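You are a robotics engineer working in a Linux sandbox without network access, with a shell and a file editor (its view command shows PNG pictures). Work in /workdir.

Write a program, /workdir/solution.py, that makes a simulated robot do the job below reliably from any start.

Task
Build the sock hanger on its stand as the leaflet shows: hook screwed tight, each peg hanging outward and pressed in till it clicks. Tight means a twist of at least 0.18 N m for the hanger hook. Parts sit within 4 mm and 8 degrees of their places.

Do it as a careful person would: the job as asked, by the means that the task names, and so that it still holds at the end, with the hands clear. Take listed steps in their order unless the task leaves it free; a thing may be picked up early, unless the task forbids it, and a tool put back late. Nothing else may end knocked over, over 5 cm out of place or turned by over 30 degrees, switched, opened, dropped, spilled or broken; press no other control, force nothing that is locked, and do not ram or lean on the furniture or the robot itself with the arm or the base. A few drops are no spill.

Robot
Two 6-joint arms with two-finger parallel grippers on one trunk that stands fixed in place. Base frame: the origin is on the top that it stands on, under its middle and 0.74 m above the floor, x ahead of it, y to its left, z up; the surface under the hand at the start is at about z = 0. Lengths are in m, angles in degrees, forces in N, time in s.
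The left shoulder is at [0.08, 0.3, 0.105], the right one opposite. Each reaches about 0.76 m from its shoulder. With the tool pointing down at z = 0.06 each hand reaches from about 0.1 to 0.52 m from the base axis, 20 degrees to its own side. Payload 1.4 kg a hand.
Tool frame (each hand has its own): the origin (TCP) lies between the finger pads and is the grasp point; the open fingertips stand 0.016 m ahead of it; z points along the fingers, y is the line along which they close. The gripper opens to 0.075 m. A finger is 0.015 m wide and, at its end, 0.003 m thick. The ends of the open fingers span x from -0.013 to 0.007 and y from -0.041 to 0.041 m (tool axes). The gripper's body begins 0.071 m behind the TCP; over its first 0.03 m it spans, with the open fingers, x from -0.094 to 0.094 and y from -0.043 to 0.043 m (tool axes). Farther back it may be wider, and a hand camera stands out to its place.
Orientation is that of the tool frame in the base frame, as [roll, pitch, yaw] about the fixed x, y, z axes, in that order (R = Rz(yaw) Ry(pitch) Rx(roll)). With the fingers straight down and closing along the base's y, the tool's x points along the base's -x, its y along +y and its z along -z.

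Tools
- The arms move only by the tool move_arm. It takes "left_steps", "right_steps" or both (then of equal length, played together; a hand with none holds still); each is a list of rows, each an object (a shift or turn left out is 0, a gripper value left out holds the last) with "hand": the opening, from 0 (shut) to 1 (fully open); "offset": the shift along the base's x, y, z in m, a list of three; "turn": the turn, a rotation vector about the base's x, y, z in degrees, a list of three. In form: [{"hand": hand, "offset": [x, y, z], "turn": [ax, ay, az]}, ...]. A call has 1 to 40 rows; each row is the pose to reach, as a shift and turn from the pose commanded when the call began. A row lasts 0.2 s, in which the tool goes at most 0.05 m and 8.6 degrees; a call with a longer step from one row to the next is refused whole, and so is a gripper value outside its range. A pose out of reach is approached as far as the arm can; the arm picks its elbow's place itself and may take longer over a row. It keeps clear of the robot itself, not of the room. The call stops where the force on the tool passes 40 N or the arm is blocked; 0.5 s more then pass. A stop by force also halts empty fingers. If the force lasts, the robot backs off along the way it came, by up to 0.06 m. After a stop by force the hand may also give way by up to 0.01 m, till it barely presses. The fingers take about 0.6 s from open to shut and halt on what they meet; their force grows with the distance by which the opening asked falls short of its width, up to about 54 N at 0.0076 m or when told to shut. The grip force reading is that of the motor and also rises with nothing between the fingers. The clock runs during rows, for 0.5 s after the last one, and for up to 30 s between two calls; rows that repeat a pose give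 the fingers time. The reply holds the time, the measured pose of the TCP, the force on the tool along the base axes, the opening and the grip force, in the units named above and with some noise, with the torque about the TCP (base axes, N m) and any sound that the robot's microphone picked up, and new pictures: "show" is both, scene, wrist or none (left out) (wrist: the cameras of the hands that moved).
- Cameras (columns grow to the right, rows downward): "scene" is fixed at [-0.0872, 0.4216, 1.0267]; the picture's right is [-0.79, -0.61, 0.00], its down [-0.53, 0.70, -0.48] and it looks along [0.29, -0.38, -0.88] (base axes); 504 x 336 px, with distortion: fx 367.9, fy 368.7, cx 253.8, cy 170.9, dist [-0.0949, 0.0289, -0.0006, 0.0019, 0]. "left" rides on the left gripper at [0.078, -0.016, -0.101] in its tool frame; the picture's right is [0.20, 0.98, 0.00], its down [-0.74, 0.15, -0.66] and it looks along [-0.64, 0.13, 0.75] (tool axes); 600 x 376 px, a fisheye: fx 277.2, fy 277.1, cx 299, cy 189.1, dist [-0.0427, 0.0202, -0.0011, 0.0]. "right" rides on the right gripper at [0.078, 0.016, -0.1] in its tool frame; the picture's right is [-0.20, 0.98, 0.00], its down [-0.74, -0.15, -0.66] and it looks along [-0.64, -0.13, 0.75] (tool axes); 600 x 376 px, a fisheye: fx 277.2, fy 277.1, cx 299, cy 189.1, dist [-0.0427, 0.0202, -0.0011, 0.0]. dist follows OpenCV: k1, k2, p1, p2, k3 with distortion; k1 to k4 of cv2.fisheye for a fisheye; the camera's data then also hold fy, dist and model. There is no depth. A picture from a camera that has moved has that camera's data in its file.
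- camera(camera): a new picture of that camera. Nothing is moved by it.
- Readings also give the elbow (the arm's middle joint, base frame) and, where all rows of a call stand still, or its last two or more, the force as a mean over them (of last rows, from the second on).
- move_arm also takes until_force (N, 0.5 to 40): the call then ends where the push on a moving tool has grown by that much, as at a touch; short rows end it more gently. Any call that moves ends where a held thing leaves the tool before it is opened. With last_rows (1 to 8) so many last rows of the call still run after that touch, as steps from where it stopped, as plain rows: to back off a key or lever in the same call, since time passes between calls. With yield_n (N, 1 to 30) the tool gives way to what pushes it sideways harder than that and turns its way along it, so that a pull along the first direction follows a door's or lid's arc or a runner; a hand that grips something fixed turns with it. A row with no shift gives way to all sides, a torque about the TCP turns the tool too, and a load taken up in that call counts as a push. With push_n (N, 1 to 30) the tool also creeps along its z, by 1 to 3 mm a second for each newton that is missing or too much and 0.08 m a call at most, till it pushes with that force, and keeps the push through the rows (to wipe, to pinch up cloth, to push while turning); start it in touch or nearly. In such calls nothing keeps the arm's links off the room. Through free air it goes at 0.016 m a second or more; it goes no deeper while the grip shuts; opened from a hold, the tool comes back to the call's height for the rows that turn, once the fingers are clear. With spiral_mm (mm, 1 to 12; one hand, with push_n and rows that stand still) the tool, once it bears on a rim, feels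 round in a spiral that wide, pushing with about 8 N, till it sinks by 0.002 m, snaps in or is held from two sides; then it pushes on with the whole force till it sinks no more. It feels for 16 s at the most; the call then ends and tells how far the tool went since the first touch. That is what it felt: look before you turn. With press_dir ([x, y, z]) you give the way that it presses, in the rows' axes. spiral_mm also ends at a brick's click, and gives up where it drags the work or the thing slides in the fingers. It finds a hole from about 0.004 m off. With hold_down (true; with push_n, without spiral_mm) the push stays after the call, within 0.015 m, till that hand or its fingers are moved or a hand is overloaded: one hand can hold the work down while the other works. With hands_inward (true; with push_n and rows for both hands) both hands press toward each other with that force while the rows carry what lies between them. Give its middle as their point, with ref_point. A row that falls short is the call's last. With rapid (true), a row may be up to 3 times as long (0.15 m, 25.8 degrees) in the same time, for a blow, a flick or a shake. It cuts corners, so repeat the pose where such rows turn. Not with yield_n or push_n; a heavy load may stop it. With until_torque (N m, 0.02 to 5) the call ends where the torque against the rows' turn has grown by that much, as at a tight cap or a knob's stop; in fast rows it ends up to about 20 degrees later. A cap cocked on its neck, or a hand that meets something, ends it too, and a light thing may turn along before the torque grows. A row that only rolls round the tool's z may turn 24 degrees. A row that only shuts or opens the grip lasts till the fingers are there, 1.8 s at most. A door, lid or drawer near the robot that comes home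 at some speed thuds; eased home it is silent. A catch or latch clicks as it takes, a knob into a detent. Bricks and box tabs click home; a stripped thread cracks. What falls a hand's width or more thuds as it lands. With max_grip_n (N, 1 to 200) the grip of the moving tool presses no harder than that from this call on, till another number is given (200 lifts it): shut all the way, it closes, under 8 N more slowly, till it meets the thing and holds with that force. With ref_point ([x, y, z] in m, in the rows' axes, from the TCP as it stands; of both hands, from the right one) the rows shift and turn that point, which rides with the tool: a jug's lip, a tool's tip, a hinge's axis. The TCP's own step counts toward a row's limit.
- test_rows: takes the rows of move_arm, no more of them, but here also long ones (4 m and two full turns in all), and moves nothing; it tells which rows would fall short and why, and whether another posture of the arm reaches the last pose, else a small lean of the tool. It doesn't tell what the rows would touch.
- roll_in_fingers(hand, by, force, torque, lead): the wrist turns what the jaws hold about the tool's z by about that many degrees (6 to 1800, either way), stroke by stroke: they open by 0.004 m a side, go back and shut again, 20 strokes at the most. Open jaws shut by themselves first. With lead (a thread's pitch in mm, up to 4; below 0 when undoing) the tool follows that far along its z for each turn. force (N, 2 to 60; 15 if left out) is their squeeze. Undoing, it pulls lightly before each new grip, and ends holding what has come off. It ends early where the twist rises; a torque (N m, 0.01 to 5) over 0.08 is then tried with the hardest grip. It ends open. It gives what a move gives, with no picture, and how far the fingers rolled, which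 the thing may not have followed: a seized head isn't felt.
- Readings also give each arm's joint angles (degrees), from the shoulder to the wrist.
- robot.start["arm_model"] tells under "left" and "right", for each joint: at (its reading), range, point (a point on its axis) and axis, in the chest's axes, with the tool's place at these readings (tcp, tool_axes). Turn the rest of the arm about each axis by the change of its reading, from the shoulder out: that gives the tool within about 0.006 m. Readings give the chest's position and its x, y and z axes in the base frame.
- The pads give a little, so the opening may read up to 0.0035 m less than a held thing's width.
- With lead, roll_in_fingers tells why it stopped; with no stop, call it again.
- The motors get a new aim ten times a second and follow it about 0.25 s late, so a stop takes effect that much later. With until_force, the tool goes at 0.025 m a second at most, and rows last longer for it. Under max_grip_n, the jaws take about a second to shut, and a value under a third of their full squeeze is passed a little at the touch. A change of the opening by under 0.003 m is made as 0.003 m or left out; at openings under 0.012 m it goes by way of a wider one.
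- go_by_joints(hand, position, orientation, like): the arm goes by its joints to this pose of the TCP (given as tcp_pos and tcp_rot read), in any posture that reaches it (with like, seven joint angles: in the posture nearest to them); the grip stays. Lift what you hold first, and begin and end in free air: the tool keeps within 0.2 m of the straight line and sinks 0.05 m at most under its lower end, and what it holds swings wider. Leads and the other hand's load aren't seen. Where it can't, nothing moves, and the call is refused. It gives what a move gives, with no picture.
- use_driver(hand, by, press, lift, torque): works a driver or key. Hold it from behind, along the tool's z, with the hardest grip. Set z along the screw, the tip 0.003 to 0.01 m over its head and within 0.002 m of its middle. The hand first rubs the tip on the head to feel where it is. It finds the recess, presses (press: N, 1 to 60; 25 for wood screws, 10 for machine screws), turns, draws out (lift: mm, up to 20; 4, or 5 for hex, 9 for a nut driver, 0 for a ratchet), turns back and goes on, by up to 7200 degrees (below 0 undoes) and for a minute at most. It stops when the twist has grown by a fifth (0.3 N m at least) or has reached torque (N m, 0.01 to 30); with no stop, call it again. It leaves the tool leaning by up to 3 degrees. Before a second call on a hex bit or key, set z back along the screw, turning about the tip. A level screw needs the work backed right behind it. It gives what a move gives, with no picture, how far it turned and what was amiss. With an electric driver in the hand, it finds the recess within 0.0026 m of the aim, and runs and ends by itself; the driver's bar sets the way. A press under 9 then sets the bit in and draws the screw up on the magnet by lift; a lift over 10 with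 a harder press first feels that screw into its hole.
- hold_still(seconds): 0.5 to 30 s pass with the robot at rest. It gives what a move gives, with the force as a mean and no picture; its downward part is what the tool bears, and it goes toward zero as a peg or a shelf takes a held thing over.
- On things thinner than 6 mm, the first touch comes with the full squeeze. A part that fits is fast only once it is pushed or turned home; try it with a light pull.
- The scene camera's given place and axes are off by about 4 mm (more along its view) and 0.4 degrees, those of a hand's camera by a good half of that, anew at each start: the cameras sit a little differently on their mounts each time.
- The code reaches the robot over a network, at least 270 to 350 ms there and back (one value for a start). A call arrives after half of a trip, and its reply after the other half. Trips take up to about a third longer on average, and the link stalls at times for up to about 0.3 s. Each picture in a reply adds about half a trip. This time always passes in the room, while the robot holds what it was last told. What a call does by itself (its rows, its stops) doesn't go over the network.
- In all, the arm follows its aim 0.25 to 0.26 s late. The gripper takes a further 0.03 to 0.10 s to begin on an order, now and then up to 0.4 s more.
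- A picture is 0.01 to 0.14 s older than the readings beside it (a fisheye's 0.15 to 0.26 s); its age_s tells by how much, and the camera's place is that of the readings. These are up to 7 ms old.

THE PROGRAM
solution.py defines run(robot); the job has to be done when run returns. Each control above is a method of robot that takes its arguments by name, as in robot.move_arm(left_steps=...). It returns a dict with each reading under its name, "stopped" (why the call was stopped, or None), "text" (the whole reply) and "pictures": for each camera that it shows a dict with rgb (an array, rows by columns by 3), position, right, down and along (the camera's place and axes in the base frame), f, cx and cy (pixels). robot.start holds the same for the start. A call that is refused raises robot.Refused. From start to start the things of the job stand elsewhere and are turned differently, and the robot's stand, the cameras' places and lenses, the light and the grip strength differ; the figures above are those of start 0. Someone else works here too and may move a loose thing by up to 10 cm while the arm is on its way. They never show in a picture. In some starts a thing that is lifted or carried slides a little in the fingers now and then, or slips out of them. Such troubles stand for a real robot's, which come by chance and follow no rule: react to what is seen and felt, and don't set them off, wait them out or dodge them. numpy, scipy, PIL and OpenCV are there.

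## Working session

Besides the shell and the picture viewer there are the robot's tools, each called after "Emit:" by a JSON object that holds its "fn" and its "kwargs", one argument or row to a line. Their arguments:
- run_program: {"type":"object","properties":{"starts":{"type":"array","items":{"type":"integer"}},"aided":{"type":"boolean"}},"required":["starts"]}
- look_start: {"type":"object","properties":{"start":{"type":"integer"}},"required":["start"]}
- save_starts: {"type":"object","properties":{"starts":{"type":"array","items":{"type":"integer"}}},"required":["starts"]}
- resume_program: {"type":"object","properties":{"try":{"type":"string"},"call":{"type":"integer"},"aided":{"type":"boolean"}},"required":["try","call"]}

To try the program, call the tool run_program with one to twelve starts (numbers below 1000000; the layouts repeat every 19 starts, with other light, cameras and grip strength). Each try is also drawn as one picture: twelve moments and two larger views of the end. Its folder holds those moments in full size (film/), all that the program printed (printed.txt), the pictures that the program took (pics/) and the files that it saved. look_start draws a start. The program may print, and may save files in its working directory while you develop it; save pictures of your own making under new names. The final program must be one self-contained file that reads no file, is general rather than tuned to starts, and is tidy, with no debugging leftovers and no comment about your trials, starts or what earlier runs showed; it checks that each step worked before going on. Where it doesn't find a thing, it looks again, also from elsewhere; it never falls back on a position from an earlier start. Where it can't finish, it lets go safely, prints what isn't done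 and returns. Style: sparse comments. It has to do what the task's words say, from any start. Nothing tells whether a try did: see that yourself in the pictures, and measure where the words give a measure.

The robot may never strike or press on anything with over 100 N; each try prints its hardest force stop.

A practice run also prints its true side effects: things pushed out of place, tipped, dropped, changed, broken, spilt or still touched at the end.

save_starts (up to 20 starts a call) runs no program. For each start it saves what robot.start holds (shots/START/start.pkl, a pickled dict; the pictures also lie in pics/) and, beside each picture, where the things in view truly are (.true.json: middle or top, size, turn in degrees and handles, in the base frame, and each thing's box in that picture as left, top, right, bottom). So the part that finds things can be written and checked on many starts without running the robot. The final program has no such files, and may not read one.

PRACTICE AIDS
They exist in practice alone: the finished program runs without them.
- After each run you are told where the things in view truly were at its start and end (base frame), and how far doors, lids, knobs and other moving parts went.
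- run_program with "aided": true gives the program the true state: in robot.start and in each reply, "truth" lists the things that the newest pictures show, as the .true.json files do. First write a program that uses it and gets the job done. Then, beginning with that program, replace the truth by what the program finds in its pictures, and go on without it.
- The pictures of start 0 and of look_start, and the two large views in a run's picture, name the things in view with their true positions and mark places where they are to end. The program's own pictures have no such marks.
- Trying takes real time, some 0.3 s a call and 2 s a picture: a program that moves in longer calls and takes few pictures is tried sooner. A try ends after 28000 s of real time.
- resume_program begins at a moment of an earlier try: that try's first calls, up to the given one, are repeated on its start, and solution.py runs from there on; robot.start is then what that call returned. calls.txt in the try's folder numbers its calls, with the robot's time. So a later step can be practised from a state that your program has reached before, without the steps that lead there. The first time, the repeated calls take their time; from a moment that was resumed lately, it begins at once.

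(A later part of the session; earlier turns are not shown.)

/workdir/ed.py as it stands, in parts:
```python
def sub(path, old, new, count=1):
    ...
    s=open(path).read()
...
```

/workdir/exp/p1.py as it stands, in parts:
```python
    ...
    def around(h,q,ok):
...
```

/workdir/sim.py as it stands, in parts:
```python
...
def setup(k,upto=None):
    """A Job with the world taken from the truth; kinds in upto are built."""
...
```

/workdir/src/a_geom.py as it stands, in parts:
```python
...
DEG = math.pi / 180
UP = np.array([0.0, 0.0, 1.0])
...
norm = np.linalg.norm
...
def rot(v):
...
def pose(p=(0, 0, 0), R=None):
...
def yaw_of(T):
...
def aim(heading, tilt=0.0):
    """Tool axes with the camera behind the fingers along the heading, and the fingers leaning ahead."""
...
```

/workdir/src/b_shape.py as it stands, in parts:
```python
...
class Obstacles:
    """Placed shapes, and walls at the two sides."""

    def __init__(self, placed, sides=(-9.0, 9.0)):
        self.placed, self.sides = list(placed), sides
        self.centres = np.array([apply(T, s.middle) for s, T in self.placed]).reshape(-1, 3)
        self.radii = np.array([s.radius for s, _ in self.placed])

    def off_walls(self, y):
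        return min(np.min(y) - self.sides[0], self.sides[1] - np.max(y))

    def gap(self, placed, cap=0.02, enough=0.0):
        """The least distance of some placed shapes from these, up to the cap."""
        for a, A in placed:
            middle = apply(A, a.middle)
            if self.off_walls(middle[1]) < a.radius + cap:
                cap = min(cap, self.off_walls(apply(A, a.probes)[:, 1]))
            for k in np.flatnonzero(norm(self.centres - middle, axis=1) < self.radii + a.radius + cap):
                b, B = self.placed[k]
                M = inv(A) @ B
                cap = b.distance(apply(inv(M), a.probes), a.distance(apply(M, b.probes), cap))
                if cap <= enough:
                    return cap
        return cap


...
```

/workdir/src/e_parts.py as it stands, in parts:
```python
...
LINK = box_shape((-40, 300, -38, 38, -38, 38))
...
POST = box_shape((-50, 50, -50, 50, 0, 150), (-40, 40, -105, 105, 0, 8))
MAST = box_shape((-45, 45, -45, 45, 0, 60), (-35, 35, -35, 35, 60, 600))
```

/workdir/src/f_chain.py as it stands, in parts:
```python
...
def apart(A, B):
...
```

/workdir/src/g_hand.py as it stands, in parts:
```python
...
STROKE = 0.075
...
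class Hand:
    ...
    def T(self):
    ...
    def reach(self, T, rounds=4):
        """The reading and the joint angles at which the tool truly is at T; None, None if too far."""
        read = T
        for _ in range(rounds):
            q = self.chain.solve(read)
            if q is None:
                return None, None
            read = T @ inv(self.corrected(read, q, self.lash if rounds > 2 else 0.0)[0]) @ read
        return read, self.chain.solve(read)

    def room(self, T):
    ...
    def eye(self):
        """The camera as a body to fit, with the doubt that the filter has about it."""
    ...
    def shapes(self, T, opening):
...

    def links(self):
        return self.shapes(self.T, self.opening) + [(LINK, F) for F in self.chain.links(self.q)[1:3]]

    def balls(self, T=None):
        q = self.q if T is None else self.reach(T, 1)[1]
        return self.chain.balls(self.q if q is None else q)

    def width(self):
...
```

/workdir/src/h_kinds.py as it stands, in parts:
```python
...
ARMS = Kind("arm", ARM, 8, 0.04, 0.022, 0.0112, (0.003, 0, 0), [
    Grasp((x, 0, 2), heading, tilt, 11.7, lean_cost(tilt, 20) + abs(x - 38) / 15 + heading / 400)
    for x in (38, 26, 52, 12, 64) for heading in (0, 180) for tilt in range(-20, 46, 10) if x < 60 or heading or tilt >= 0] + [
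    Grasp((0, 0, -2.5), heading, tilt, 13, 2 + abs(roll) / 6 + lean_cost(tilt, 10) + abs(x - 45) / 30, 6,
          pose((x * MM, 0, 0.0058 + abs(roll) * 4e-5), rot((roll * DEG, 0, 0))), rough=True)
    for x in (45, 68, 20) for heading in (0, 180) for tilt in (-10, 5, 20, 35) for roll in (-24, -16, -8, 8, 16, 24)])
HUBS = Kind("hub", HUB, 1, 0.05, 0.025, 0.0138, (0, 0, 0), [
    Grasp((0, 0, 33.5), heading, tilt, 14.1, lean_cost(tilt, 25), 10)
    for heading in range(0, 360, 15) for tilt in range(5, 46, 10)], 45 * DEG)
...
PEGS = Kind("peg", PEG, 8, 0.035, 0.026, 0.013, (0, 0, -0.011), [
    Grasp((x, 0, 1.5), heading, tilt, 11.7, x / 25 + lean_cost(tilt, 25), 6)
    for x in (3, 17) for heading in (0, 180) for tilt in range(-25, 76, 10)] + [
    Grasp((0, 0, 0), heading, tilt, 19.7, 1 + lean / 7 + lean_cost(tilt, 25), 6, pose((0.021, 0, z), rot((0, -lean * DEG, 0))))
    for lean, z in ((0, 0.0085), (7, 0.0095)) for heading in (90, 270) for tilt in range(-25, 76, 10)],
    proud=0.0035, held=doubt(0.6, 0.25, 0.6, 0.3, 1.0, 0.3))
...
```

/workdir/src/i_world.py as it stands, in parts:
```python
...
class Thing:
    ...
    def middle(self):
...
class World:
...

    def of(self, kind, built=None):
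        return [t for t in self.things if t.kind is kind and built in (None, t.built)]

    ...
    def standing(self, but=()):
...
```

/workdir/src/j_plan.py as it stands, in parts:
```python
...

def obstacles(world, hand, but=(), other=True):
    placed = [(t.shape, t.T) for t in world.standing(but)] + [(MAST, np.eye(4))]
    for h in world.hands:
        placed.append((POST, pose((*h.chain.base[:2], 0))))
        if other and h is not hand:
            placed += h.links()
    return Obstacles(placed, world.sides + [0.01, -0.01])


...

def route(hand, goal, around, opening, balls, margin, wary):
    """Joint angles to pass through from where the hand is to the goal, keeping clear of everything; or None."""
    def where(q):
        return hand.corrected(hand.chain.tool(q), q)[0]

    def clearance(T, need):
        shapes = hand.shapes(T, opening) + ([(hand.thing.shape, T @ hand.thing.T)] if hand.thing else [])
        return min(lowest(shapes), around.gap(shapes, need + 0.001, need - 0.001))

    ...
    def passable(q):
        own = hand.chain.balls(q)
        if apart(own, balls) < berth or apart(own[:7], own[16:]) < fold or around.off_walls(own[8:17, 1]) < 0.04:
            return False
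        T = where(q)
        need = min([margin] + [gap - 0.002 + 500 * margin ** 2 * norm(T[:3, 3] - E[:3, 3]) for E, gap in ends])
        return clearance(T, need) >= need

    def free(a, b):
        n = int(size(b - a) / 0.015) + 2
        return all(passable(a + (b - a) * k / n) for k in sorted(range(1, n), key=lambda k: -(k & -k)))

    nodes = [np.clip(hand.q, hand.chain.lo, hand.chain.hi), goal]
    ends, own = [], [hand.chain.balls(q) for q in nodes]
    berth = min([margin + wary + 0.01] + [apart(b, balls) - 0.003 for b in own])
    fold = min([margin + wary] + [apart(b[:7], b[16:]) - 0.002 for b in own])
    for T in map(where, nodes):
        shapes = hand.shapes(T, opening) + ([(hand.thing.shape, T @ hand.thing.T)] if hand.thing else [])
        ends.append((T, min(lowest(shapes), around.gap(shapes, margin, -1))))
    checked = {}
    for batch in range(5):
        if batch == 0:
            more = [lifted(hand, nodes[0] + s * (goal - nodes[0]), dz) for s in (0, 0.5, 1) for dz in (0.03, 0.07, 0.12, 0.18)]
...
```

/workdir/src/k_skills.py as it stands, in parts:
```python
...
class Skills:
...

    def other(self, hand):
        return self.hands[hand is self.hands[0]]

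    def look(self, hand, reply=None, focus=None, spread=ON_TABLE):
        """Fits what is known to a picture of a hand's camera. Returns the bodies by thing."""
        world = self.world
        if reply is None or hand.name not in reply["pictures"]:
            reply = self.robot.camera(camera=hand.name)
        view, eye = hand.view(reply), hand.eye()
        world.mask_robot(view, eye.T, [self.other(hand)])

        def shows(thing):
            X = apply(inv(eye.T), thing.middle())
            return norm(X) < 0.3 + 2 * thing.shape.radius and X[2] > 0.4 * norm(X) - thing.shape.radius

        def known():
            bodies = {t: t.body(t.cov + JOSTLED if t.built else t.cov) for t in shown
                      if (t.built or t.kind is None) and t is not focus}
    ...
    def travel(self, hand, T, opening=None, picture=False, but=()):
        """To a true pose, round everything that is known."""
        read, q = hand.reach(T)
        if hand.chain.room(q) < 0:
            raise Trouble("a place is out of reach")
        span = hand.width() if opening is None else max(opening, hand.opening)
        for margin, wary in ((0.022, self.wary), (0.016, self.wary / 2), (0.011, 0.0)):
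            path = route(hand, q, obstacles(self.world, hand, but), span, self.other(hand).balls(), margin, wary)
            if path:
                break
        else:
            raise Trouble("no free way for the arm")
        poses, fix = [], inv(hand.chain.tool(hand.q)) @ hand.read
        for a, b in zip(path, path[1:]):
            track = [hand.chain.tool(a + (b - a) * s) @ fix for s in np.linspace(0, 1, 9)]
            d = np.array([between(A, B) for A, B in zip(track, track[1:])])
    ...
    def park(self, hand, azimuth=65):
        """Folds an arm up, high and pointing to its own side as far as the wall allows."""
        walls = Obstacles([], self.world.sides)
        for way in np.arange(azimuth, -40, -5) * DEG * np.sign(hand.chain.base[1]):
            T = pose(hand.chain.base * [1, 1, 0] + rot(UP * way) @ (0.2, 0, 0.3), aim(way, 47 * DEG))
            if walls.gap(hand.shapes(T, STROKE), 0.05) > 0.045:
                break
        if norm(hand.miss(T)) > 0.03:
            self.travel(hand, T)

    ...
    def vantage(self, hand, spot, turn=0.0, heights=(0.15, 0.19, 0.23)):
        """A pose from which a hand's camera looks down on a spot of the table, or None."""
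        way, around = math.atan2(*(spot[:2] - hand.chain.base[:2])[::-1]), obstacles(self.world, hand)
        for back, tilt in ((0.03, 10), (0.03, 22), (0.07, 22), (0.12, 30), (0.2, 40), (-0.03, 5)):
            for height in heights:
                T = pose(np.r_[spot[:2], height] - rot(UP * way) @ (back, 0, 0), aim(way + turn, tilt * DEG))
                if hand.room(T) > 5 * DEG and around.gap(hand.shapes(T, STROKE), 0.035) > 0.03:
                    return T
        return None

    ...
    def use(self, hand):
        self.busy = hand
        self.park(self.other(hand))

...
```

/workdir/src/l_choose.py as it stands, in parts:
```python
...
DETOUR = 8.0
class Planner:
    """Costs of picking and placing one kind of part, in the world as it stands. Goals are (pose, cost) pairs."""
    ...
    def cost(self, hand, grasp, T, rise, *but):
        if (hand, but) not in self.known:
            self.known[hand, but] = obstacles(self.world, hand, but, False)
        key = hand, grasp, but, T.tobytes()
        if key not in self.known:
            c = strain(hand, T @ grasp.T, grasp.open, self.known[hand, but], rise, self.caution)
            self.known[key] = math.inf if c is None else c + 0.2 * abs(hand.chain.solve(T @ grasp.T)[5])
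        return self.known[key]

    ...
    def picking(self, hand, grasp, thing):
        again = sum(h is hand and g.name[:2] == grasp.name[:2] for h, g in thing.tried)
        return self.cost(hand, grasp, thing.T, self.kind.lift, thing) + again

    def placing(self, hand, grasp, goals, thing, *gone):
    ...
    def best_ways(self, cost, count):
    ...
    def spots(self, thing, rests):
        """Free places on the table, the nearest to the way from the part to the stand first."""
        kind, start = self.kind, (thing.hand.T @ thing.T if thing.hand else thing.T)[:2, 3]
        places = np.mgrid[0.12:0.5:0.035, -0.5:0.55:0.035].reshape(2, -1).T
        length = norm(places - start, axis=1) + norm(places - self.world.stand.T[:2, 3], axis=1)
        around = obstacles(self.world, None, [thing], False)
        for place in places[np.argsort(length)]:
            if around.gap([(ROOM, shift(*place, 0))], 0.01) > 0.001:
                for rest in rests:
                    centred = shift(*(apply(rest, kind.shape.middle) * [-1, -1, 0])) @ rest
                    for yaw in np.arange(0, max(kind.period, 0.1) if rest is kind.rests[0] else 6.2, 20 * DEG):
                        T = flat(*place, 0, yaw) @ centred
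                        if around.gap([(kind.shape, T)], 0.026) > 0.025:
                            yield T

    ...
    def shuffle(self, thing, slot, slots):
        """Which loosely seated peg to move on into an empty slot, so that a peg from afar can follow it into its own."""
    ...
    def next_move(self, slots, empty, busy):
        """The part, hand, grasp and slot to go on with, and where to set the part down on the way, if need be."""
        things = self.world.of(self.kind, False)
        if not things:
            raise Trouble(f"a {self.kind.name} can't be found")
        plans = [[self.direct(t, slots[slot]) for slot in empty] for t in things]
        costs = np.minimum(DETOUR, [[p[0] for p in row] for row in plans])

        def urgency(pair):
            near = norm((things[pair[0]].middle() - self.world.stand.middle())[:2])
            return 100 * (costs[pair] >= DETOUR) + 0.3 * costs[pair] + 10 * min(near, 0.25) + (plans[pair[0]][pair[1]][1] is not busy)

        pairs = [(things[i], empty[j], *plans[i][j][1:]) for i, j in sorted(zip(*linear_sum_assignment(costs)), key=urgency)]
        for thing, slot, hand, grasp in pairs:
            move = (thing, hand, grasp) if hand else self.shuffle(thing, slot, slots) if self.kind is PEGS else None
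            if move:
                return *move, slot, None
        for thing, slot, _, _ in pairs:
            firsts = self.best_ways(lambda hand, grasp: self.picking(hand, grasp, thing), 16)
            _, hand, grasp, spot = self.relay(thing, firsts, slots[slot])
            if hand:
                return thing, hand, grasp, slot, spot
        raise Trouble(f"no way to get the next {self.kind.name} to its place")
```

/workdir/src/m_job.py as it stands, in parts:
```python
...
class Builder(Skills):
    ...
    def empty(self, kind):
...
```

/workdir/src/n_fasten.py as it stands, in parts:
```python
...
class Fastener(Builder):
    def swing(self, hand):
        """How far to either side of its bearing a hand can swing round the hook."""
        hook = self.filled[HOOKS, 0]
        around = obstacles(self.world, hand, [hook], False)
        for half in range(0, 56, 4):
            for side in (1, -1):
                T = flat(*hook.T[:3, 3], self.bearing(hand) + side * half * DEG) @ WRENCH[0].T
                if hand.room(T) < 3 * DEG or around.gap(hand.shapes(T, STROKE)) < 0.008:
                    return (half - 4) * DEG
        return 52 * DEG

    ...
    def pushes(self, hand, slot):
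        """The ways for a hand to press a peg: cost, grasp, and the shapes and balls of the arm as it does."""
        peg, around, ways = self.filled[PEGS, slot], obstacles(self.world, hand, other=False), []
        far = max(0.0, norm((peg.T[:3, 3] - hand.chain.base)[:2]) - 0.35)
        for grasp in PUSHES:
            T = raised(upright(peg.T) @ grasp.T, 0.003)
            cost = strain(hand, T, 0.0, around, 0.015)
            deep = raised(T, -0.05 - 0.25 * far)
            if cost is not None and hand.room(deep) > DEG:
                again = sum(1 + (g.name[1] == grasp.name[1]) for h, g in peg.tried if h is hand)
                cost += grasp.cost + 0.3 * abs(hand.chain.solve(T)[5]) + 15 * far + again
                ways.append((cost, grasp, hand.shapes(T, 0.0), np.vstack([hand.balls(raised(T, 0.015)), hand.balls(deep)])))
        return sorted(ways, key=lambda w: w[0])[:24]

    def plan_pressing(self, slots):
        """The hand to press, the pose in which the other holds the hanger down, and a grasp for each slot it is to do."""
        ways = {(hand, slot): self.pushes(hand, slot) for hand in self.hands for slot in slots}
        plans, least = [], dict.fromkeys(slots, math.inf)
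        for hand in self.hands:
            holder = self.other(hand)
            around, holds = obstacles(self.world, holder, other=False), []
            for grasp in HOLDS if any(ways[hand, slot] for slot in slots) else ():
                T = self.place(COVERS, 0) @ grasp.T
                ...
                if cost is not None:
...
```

```bash
cd /workdir; cat > t50.py <<'E'
from sim import *
job=setup(7,[HUBS]); w=job.world; L,Rr=job.hands
print(np.round(L.chain.lo/DEG),np.round(L.chain.hi/DEG), L.chain.base)
arms=w.of(ARMS); a=min(arms,key=lambda t:norm(t.middle()[:2]-(.165,.336)))
print(a.middle(), yaw_of(a.T)/DEG, w.stand.T[:3,3])
w.things=[t for t in w.things if t.kind is not ARMS or t is a]
p=Planner(w,ARMS)
for c,h,g in p.best_ways(lambda h,g:p.picking(h,g,a),30): print(round(c,2),h.name,g.name,g.rough)
E
python3 t50.py
```

```text
[-148.  -88.   30.  -88.    2. -118.] [173. 118. 175.  88. 178. 118.] [0.06 0.3  0.06]
[0.17 0.34 0.01] -88.0 [0.4  0.02 0.  ]
4.27 right ((64, 0, 2), 180, 40) False
4.51 left ((12, 0, 2), 180, -10) False
4.63 left ((26, 0, 2), 180, -20) False
4.99 left ((12, 0, 2), 180, 0) False
5.29 left ((12, 0, 2), 180, -20) False
5.39 left ((26, 0, 2), 180, -10) False
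5.49 left ((38, 0, 2), 180, -20) False
6.03 left ((0, 0, -2.5), 180, -10) True
6.51 left ((0, 0, -2.5), 180, 5) True
7.02 left ((0, 0, -2.5), 0, 5) True
7.1 left ((0, 0, -2.5), 180, 5) True
7.18 left ((0, 0, -2.5), 180, -10) True
7.2 left ((0, 0, -2.5), 180, -10) True
7.31 left ((0, 0, -2.5), 180, 5) True
7.39 left ((0, 0, -2.5), 0, 20) True
7.47 left ((0, 0, -2.5), 180, -10) True
7.73 left ((0, 0, -2.5), 180, -10) True
7.79 left ((0, 0, -2.5), 180, 20) True
8.06 left ((0, 0, -2.5), 180, 20) True
8.08 left ((0, 0, -2.5), 0, 20) True
8.14 left ((0, 0, -2.5), 0, 5) True
8.25 left ((0, 0, -2.5), 180, 5) True
8.4 left ((0, 0, -2.5), 0, 20) True
8.45 left ((0, 0, -2.5), 0, -10) True
8.53 left ((0, 0, -2.5), 180, -10) True
8.54 left ((0, 0, -2.5), 180, 20) True
9.17 left ((0, 0, -2.5), 180, -10) True
9.26 left ((0, 0, -2.5), 180, 35) True
9.35 left ((0, 0, -2.5), 0, 35) True
9.43 left ((0, 0, -2.5), 0, -10) True
```

```bash
cd /workdir; mkdir -p old/src7; cp src/* old/src7/; cat > _e.py <<'E'
from ed import sub
sub('g_hand.py','''    def links(self):
        return self.shapes(self.T, self.opening) + [(LINK, F) for F in self.chain.links(self.q)[1:3]]

    def balls(self, T=None):
        q = self.q if T is None else self.reach(T, 1)[1]
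        return self.chain.balls(self.q if q is None else q)
''','''    def posture(self, T=None):
        q = None if T is None else self.reach(T, 1)[1]
        return self.q if q is None else q

    def links(self, T=None):
        arm = [(LINK, F) for F in self.chain.links(self.posture(T))[1:3]]
        return self.shapes(self.T if T is None else T, self.opening) + arm

    def balls(self, T=None):
        return self.chain.balls(self.posture(T))
''')
sub('b_shape.py','''    """Placed shapes, and walls at the two sides."""

    def __init__(self, placed, sides=(-9.0, 9.0)):
        self.placed, self.sides = list(placed), sides
''','''    """Placed shapes, walls at the two sides, and the balls of the other arm."""

    def __init__(self, placed, sides=(-9.0, 9.0), balls=np.array([[0.0, 0.0, 9.0, 0.0]])):
        self.placed, self.sides, self.balls = list(placed), sides, balls
''')
sub('j_plan.py','''def obstacles(world, hand, but=(), other=True):
    placed = [(t.shape, t.T) for t in world.standing(but)] + [(MAST, np.eye(4))]
    for h in world.hands:
        placed.append((POST, pose((*h.chain.base[:2], 0))))
        if other and h is not hand:
            placed += h.links()
    return Obstacles(placed, world.sides + [0.01, -0.01])
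''','''def parking(world, hand, azimuth=65):
    """The tool's pose with the arm folded up, high and pointing to its own side as far as the wall allows."""
    for way in np.arange(azimuth, -40, -5) * DEG * np.sign(hand.chain.base[1]):
        T = pose(hand.chain.base * [1, 1, 0] + rot(UP * way) @ (0.2, 0, 0.3), aim(way, 47 * DEG))
        if Obstacles([], world.sides).gap(hand.shapes(T, STROKE), 0.05) > 0.045:
            break
    return T


def obstacles(world, hand=None, but=(), parked=False):
    """All that stands about; for a hand also the other arm, as it is or as it will be parked."""
    placed = [(t.shape, t.T) for t in world.standing(but)] + [(MAST, np.eye(4))]
    placed += [(POST, pose((*h.chain.base[:2], 0))) for h in world.hands]
    if hand is None:
        return Obstacles(placed, world.sides + [0.01, -0.01])
    other = world.other(hand)
    T = parking(world, other) if parked else None
    return Obstacles(placed + other.links(T), world.sides + [0.01, -0.01], other.balls(T))
''')
sub('j_plan.py','''            return None
    return 1.5 * max(0, 1 - room''','''            return None
    if apart(hand.balls(T), around.balls) < 0.01 + 0.01 * caution:
        return None
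    return 1.5 * max(0, 1 - room''')
sub('j_plan.py','def route(hand, goal, around, opening, balls, margin, wary):','def route(hand, goal, around, opening, margin, wary):')
sub('j_plan.py','if apart(own, balls) < berth','if apart(own, around.balls) < berth')
sub('j_plan.py','[apart(b, balls) - 0.003 for b in own]','[apart(b, around.balls) - 0.003 for b in own]')
sub('i_world.py','''    def of(self, kind, built=None):''','''    def other(self, hand):
        return self.hands[hand is self.hands[0]]

    def of(self, kind, built=None):''')
sub('k_skills.py','''    def other(self, hand):
        return self.hands[hand is self.hands[0]]

''','')
sub('k_skills.py','[self.other(hand)])','[world.other(hand)])')
sub('k_skills.py','span, self.other(hand).balls(), margin','span, margin')
sub('k_skills.py','self.park(self.other(hand))','self.park(self.world.other(hand))')
sub('k_skills.py','''        """Folds an arm up, high and pointing to its own side as far as the wall allows."""
        walls = Obstacles([], self.world.sides)
        for way in np.arange(azimuth, -40, -5) * DEG * np.sign(hand.chain.base[1]):
            T = pose(hand.chain.base * [1, 1, 0] + rot(UP * way) @ (0.2, 0, 0.3), aim(way, 47 * DEG))
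            if walls.gap(hand.shapes(T, STROKE), 0.05) > 0.045:
                break
''','''        T = parking(self.world, hand, azimuth)
''')
sub('k_skills.py','''[::-1]), obstacles(self.world, hand)
''','''[::-1]), obstacles(self.world, hand, parked=True)
''')
sub('l_choose.py','obstacles(self.world, hand, but, False)','obstacles(self.world, hand, but, True)')
sub('l_choose.py','obstacles(self.world, None, [thing], False)','obstacles(self.world, but=[thing])')
sub('n_fasten.py','obstacles(self.world, hand, [hook], False)','obstacles(self.world, hand, [hook], True)')
sub('n_fasten.py','obstacles(self.world, hand, other=False)','obstacles(self.world)')
sub('n_fasten.py','obstacles(self.world, holder, other=False)','obstacles(self.world)')
sub('n_fasten.py','self.other(hand)','self.world.other(hand)',2)
sub('l_choose.py','''        return self.cost(hand, grasp, thing.T, self.kind.lift, thing) + again
''','''        return self.cost(hand, grasp, thing.T, self.kind.lift, thing) + again ** 2
''')
sub('l_choose.py','''        pairs = [(things[i], empty[j], *plans[i][j][1:]) for i, j in sorted(zip(*linear_sum_assignment(costs)), key=urgency)]
        for thing, slot, hand, grasp in pairs:
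            move = (thing, hand, grasp) if hand else self.shuffle(thing, slot, slots) if self.kind is PEGS else None
            if move:
                return *move, slot, None
        for thing, slot, _, _ in pairs:
''','''        pairs = [(things[i], empty[j], *plans[i][j]) for i, j in sorted(zip(*linear_sum_assignment(costs)), key=urgency)]
        for thing, slot, cost, hand, grasp in pairs:
            move = (thing, hand, grasp) if cost < 2 * DETOUR else self.shuffle(thing, slot, slots) if self.kind is PEGS else None
            if move:
                return *move, slot, None
        for thing, slot, *_ in pairs:
''')
E
python3 _e.py; python3 build.py exp/e6.py; python3 undef.py; grep -n "\.other(" src/* exp/e6.py mock.py | cut -c1-140; (python3 mock.py 7 18 11 > o1.txt 2>&1 &); python3 mock.py 9 13 16 > o2.txt 2>&1; sleep 15; grep -h "RESULT\|Setback\|RELAY\|Error\|OUT OF" o1.txt o2.txt | cut -c1-200
```

```text
2421 lines
undefined set()
unknown attrs set()
unused {'CK', 'truth', 'state'}
src/j_plan.py:20:    other = world.other(hand)
src/k_skills.py:25:        world.mask_robot(view, eye.T, [world.other(hand)])
src/k_skills.py:219:        self.park(self.world.other(hand))
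src/n_fasten.py:131:            holder = self.world.other(hand)
src/n_fasten.py:193:        holder = self.world.other(hand)
RESULT 7 [] 424 calls 777.6 s 54
[520] PLAN arm [163.  348.    7.2] left [12, 0, 2]/180/-20 slot 1 RELAY [237.1 160.3   0. ] yaw 60.0 tilt 0.0
[549] PLAN arm [552.  365.    7.2] left [0, 0, -2]/180/5 slot 2 RELAY [443.  184.3   0. ] yaw 160.0 tilt 0.0
RESULT 18 [] 441 calls 831.7 s 57
RESULT 11 [] 410 calls 757.6 s 50
[94] PLAN arm [223.  191.    7.2] left [0, 0, -2]/0/20 slot 1 RELAY [237.1 274.7   0. ] yaw -60.0 tilt 0.0
[119] PLAN arm [149.  318.    7.2] left [12, 0, 2]/180/-20 slot 5 RELAY [189.9 205.6   0. ] yaw 40.0 tilt 0.0
RESULT 9 [] 437 calls 811.3000000000001 s 60
[543] PLAN arm [573.  620.    7.2] left [0, 0, -2]/0/5 slot 1 RELAY [424.2 515.    0. ] yaw 0.0 tilt 0.0
RESULT 13 [] 398 calls 718.4000000000001 s 53
[942] PLAN arm [171.  284.    7.2] left [26, 0, 2]/180/-10 slot 5 RELAY [282.9 274.7   0. ] yaw -120.0 tilt 0.0
RESULT 16 [] 423 calls 774.5 s 63
```

Emit:
{"fn": "run_program", "kwargs": {
  "starts": [47,51]
}}

```text
start 47: the program ran to its end; ended at 1111 s after 395 calls; force stops 0; side effects: none; picture: runs/023_start47/film.png
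truly, at the start (base frame, m): hanger hub middle [0.258, -0.409, 0.031], turned -113.0 degrees; hub cover middle [0.418, -0.422, 0.009], turned -66.0 degrees; hanger arm middle [0.223, 0.191, 0.008], turned -52.0 degrees; hanger arm middle [0.324, 0.275, 0.008], turned -105.0 degrees; hanger arm middle [0.377, 0.263, 0.008], turned -93.0 degrees; hanger arm middle [0.422, 0.236, 0.008], turned -100.0 degrees; hanger arm middle [0.149, 0.318, 0.008], turned -90.0 degrees; hanger arm middle [0.221, 0.396, 0.008], turned -102.0 degrees; hanger arm middle [0.52, 0.439, 0.008], turned -103.0 degrees; hanger arm middle [0.397, 0.405, 0.008], turned -123.0 degrees; hanger hook middle [0.425, -0.279, 0.054], turned -92.0 degrees; sock peg middle [0.197, -0.227, 0.042], turned -92.0 degrees; sock peg middle [0.247, -0.228, 0.042], turned -92.0 degrees; sock peg middle [0.297, -0.23, 0.042], turned -92.0 degrees; sock peg middle [0.347, -0.231, 0.042], turned -92.0 degrees; sock peg middle [0.195, -0.299, 0.042], turned -92.0 degrees
truly, at the end (base frame, m): hanger hub middle [0.38, 0.07, 0.101], turned 1.0 degrees; hub cover middle [0.379, 0.07, 0.111], turned -34.0 degrees; hanger arm middle [0.328, 0.015, 0.097], turned -132.0 degrees; hanger arm middle [0.382, -0.005, 0.097], turned -87.0 degrees; hanger arm middle [0.454, 0.072, 0.097], turned 3.0 degrees; hanger arm middle [0.434, 0.018, 0.097], turned -42.0 degrees; hanger arm middle [0.431, 0.125, 0.097], turned 48.0 degrees; hanger arm middle [0.305, 0.067, 0.097], turned -177.0 degrees; hanger arm middle [0.325, 0.121, 0.097], turned 138.0 degrees; hanger arm middle [0.378, 0.145, 0.097], turned 92.0 degrees; hanger hook middle [0.38, 0.069, 0.166], turned -71.0 degrees; sock peg middle [0.248, 0.064, 0.088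], turned -177.0 degrees; sock peg middle [0.291, -0.027, 0.088], turned -133.0 degrees; sock peg middle [0.296, -0.23, 0.042], turned -92.0 degrees; sock peg middle [0.402, -0.109, 0.01], turned 0.0 degrees; sock peg middle [0.193, -0.299, 0.042], turned -92.0 degrees
 [ 0.1  0.1 -0.3  0.   0.1 -0.1] stand:0.78/410 leaf:0.59/156 hook:0.61/184 peg:0.71/174 peg:0.64/299 peg:0.71/260 peg:0.58/225 arm:0.56/75 cover:0.64/102 arm:0.56/69 arm:0.46/34 arm:0.00/1 arm:0.00/9 arm:0.42/27 hub:0.29/51 arm:0.24/18 arm:0.63/40 peg:0.25/393[-0.4 -1.2 -3.  1.1 -1. -0.9] 0.6s
Setback: the peg is not where it was.
[391] LOSE peg [ 404.6 -120.2   53. ] yaw 177.0 tilt 13.7
[392] look right eye [ 0.1  0.  -0.  -0.  -0.  -0. ] stand:0.78/410 leaf:0.59/156 hook:0.63/184 peg:0.69/172 peg:0.64/299 peg:0.71/262 peg:0.59/224 arm:0.57/75 cover:0.62/102 arm:0.57/69 arm:0.51/34 arm:1.00/1 arm:0.00/9 arm:0.40/26 hub:0.25/51 arm:0.26/19 arm:0.62/40 2.6s
[393] look right eye [-0.1 -0.1 -0.3  0.1 -0.1 -0.1] stand:0.77/454 leaf:0.31/86 rack:0.81/130 hook:0.70/183 peg:0.77/92 peg:0.65/275 peg:0.73/340 peg:0.56/349 arm:0.79/132 cover:0.72/216 arm:0.81/94 arm:0.79/60 arm:0.82/172 arm:0.81/162 arm:0.89/140 hub:0.39/100 arm:0.81/161 arm:0.77/147 0.6s
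[393]    ADD peg [ 405.6 -120.3   51.6] yaw 175.1 tilt 12.0 sure 0.63 askew
[393] PLAN peg [ 395.9 -116.2   32.4] right [0, 0, 0]/270/35 slot 0 
[394] look right eye [ 0.2  0.2 -0.4 -0.   0.  -0.1] stand:0.76/381 leaf:0.61/154 hook:0.67/178 peg:0.68/170 peg:0.65/308 peg:0.69/277 peg:0.60/199 arm:0.54/77 cover:0.70/107 arm:0.60/60 arm:0.79/39 arm:0.00/1 arm:0.00/10 arm:0.37/43 hub:0.38/49 arm:0.42/19 arm:0.61/24 peg:0.22/364[-0.4 -1.1 -1.4 -2.5 0.2 1.4] 0.5s
Setback: the peg is not where it was.
[394] LOSE peg [ 405.6 -120.3   51.6] yaw 175.1 tilt 12.0
[395] CHECKPOINT end real 2436s sim 1110.7
[395] stand [391.   66.7   0. ] yaw -0.2 tilt 0.0
[395]    hook 0 [390.6  67.  120.3] yaw -70.3 tilt 0.2
[395]    peg 1 [270.6  62.2 106.6] yaw -175.5 tilt 0.4
[395]    peg 2 [308.9 -21.2 106.6] yaw -133.4 tilt 0.1
[395]    peg 3 [395.  -53.3 106.6] yaw -86.7 tilt 0.2
[395]    peg 4 [478.  -15.9 106.4] yaw -39.5 tilt 0.2
[395]    arm 2 [369.2  45.4  90.1] yaw -131.9 tilt 0.1
[395]    cover 0 [390.3  66.1 101.8] yaw 47.6 tilt 0.4
[395]    arm 4 [411.1  46.4  89.7] yaw -42.4 tilt 2.0
[395]    arm 5 [419.9  66.4  89.5] yaw 2.8 tilt 0.3
[395]    arm 0 [369.6  88.1  89.6] yaw 136.7 tilt 1.6
[395]    arm 7 [390.6  95.8  89.8] yaw 91.7 tilt 1.4
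[395]    arm 3 [390.5  37.   90.3] yaw -87.0 tilt 1.9
[395]    hub 0 [390.4  65.8  70. ] yaw 135.7 tilt 0.3
[395]    arm 1 [361.   66.1  90.2] yaw -177.7 tilt 0.5
[395]    arm 6 [411.   86.8  89.7] yaw 47.8 tilt 0.3
Not done: placing 4 peg(s), pressing 8 peg(s) in, straightening the hanger.

start 51: the program ran to its end; ended at 1838 s after 730 calls; force stops 0; side effects: none; picture: runs/023_start51/film.png
truly, at the start (base frame, m): hanger hub middle [0.274, -0.234, 0.031], turned -92.0 degrees; hub cover middle [0.445, -0.179, 0.009], turned -114.0 degrees; hanger arm middle [0.192, 0.353, 0.008], turned -128.0 degrees; hanger arm middle [0.334, 0.488, 0.008], turned -109.0 degrees; hanger arm middle [0.393, 0.481, 0.008], turned -85.0 degrees; hanger arm middle [0.452, 0.481, 0.008], turned -79.0 degrees; hanger arm middle [0.255, 0.613, 0.008], turned -63.0 degrees; hanger arm middle [0.339, 0.636, 0.008], turned -99.0 degrees; hanger arm middle [0.393, 0.613, 0.008], turned -81.0 degrees; hanger arm middle [0.573, 0.62, 0.008], turned -78.0 degrees; hanger hook middle [0.38, -0.009, 0.054], turned -120.0 degrees; sock peg middle [0.204, 0.146, 0.042], turned -120.0 degrees; sock peg middle [0.247, 0.12, 0.042], turned -120.0 degrees; sock peg middle [0.29, 0.095, 0.042], turned -120.0 degrees; sock peg middle [0.334, 0.07, 0.042], turned -120.0 degrees; sock peg middle [0.168, 0.083, 0.042], turned -120.0 degrees
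truly, at the end (base frame, m): hanger hub middle [0.38, 0.27, 0.101], turned -1.0 degrees; hub cover middle [0.379, 0.27, 0.111], turned -93.0 degrees; hanger arm middle [0.381, 0.195, 0.097], turned -88.0 degrees; hanger arm middle [0.38, 0.345, 0.097], turned 91.0 degrees; hanger arm middle [0.433, 0.217, 0.097], turned -44.0 degrees; hanger arm middle [0.455, 0.27, 0.097], turned 1.0 degrees; hanger arm middle [0.327, 0.323, 0.097], turned 136.0 degrees; hanger arm middle [0.305, 0.271, 0.097], turned -180.0 degrees; hanger arm middle [0.327, 0.217, 0.097], turned -133.0 degrees; hanger arm middle [0.433, 0.323, 0.097], turned 45.0 degrees; hanger hook middle [0.38, 0.27, 0.166], turned -120.0 degrees; sock peg middle [0.475, 0.179, 0.087], turned -40.0 degrees; sock peg middle [0.287, 0.363, 0.087], turned 136.0 degrees; sock peg middle [0.248, 0.27, 0.087], turned 179.0 degrees; sock peg middle [0.382, 0.139, 0.087], turned -88.0 degrees; sock peg middle [0.473, 0.363, 0.087], turned 46.0 degrees
8] PRESSED 2 True
[720] CHECKPOINT straightening the hanger real 4748s sim 1809.3
[720] SKEW 4.38 Mz 0.01
[722] look left eye [-0.1 -0.2  0.3  0.1 -0.  -0. ] stand:0.87/122 leaf:0.75/162 rack:0.95/50 peg:0.65/200 peg:0.83/296 peg:0.72/305 peg:0.94/75 peg:0.85/13 peg:0.66/224 hub:0.18/1 cover:0.85/127 arm:0.85/116 arm:0.71/140 arm:0.72/138 arm:0.81/152 arm:0.85/151 hook:0.63/184 0.8s
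[723] STROKE [0, 8, 55]/90/50 z 0.4
[724] look left eye [ 0.1  0.2  0.1 -0.  -0.   0. ] stand:0.89/125 leaf:0.75/158 hook:0.66/160 peg:0.60/206 peg:0.82/279 peg:0.73/292 peg:0.88/151 peg:0.72/200 hub:0.37/1 cover:0.79/127 arm:0.86/155 arm:0.80/145 arm:0.71/130 arm:0.84/149 arm:0.84/152 0.4s
[724] SKEW 3.61 Mz 0.04
[724] SKEW 3.61 Mz 0.04
[725] look left eye [-0.2  0.1 -0.1 -0.  -0.   0. ] stand:0.87/126 leaf:0.74/155 rack:0.96/31 hook:0.65/155 peg:0.66/207 peg:0.84/279 peg:0.73/293 peg:0.87/149 peg:0.66/201 hub:0.17/3 cover:0.79/127 arm:0.85/156 arm:0.77/145 arm:0.67/131 arm:0.85/149 arm:0.84/152 0.5s
[725] SKEW 2.32 Mz 0.05
[725] SKEW 2.32 Mz 0.05
[726] look left eye [-0.   0.   0.1 -0.  -0.  -0. ] stand:0.87/120 leaf:0.75/158 rack:0.94/40 hook:0.65/154 peg:0.65/207 peg:0.83/283 peg:0.71/292 peg:0.87/151 peg:0.73/201 hub:0.22/2 cover:0.84/127 arm:0.86/156 arm:0.84/145 arm:0.70/134 arm:0.88/149 arm:0.87/152 0.6s
[726] SKEW 0.36 Mz 0.1
[726] SKEW 0.36 Mz 0.1
[730] CHECKPOINT end real 4799s sim 1837.9
[730] stand [377.8 266.3   0. ] yaw -0.2 tilt 0.0
[730]    hook 0 [378.3 266.5 120.5] yaw -112.5 tilt 1.2
[730]    peg 4 [463.6 182.2 105.5] yaw -40.4 tilt 0.4
[730]    peg 0 [293.1 351.  105.5] yaw 135.7 tilt 0.2
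[730]    peg 1 [257.5 267.4 105.9] yaw 179.1 tilt 0.1
[730]    peg 3 [379.9 146.6 105.6] yaw -88.6 tilt 0.1
[730]    peg 6 [463.8 351.1 105.2] yaw 46.2 tilt 0.1
[730]    peg 7 [377.1 386.6 105.5] yaw 91.2 tilt 0.2
[730]    peg 2 [293.7 180.2 106.5] yaw -132.8 tilt 0.2
[730]    peg 5 [498.7 266.5 105.1] yaw 1.1 tilt 0.1
[730]    hub 0 [377.4 266.   70.1] yaw 133.8 tilt 0.3
[730]    cover 0 [376.9 266.6 102.2] yaw 14.9 tilt 0.1
[730]    arm 7 [379.3 295.8  89.9] yaw 91.0 tilt 1.3
[730]    arm 1 [348.7 267.8  90.1] yaw 180.0 tilt 0.5
[730]    arm 4 [398.2 245.8  90. ] yaw -44.1 tilt 1.4
[730]    arm 5 [406.8 265.2  90.1] yaw 1.1 tilt 0.4
[730]    arm 2 [356.4 246.5  89.9] yaw -133.1 tilt 0.5
[730]    arm 6 [399.6 286.3  90. ] yaw 45.3 tilt 0.8
[730]    arm 3 [377.9 237.7  89.6] yaw -88.7 tilt 0.8
[730]    arm 0 [357.5 287.4  90.1] yaw 135.2 tilt 1.0
The sock hanger is built.
```

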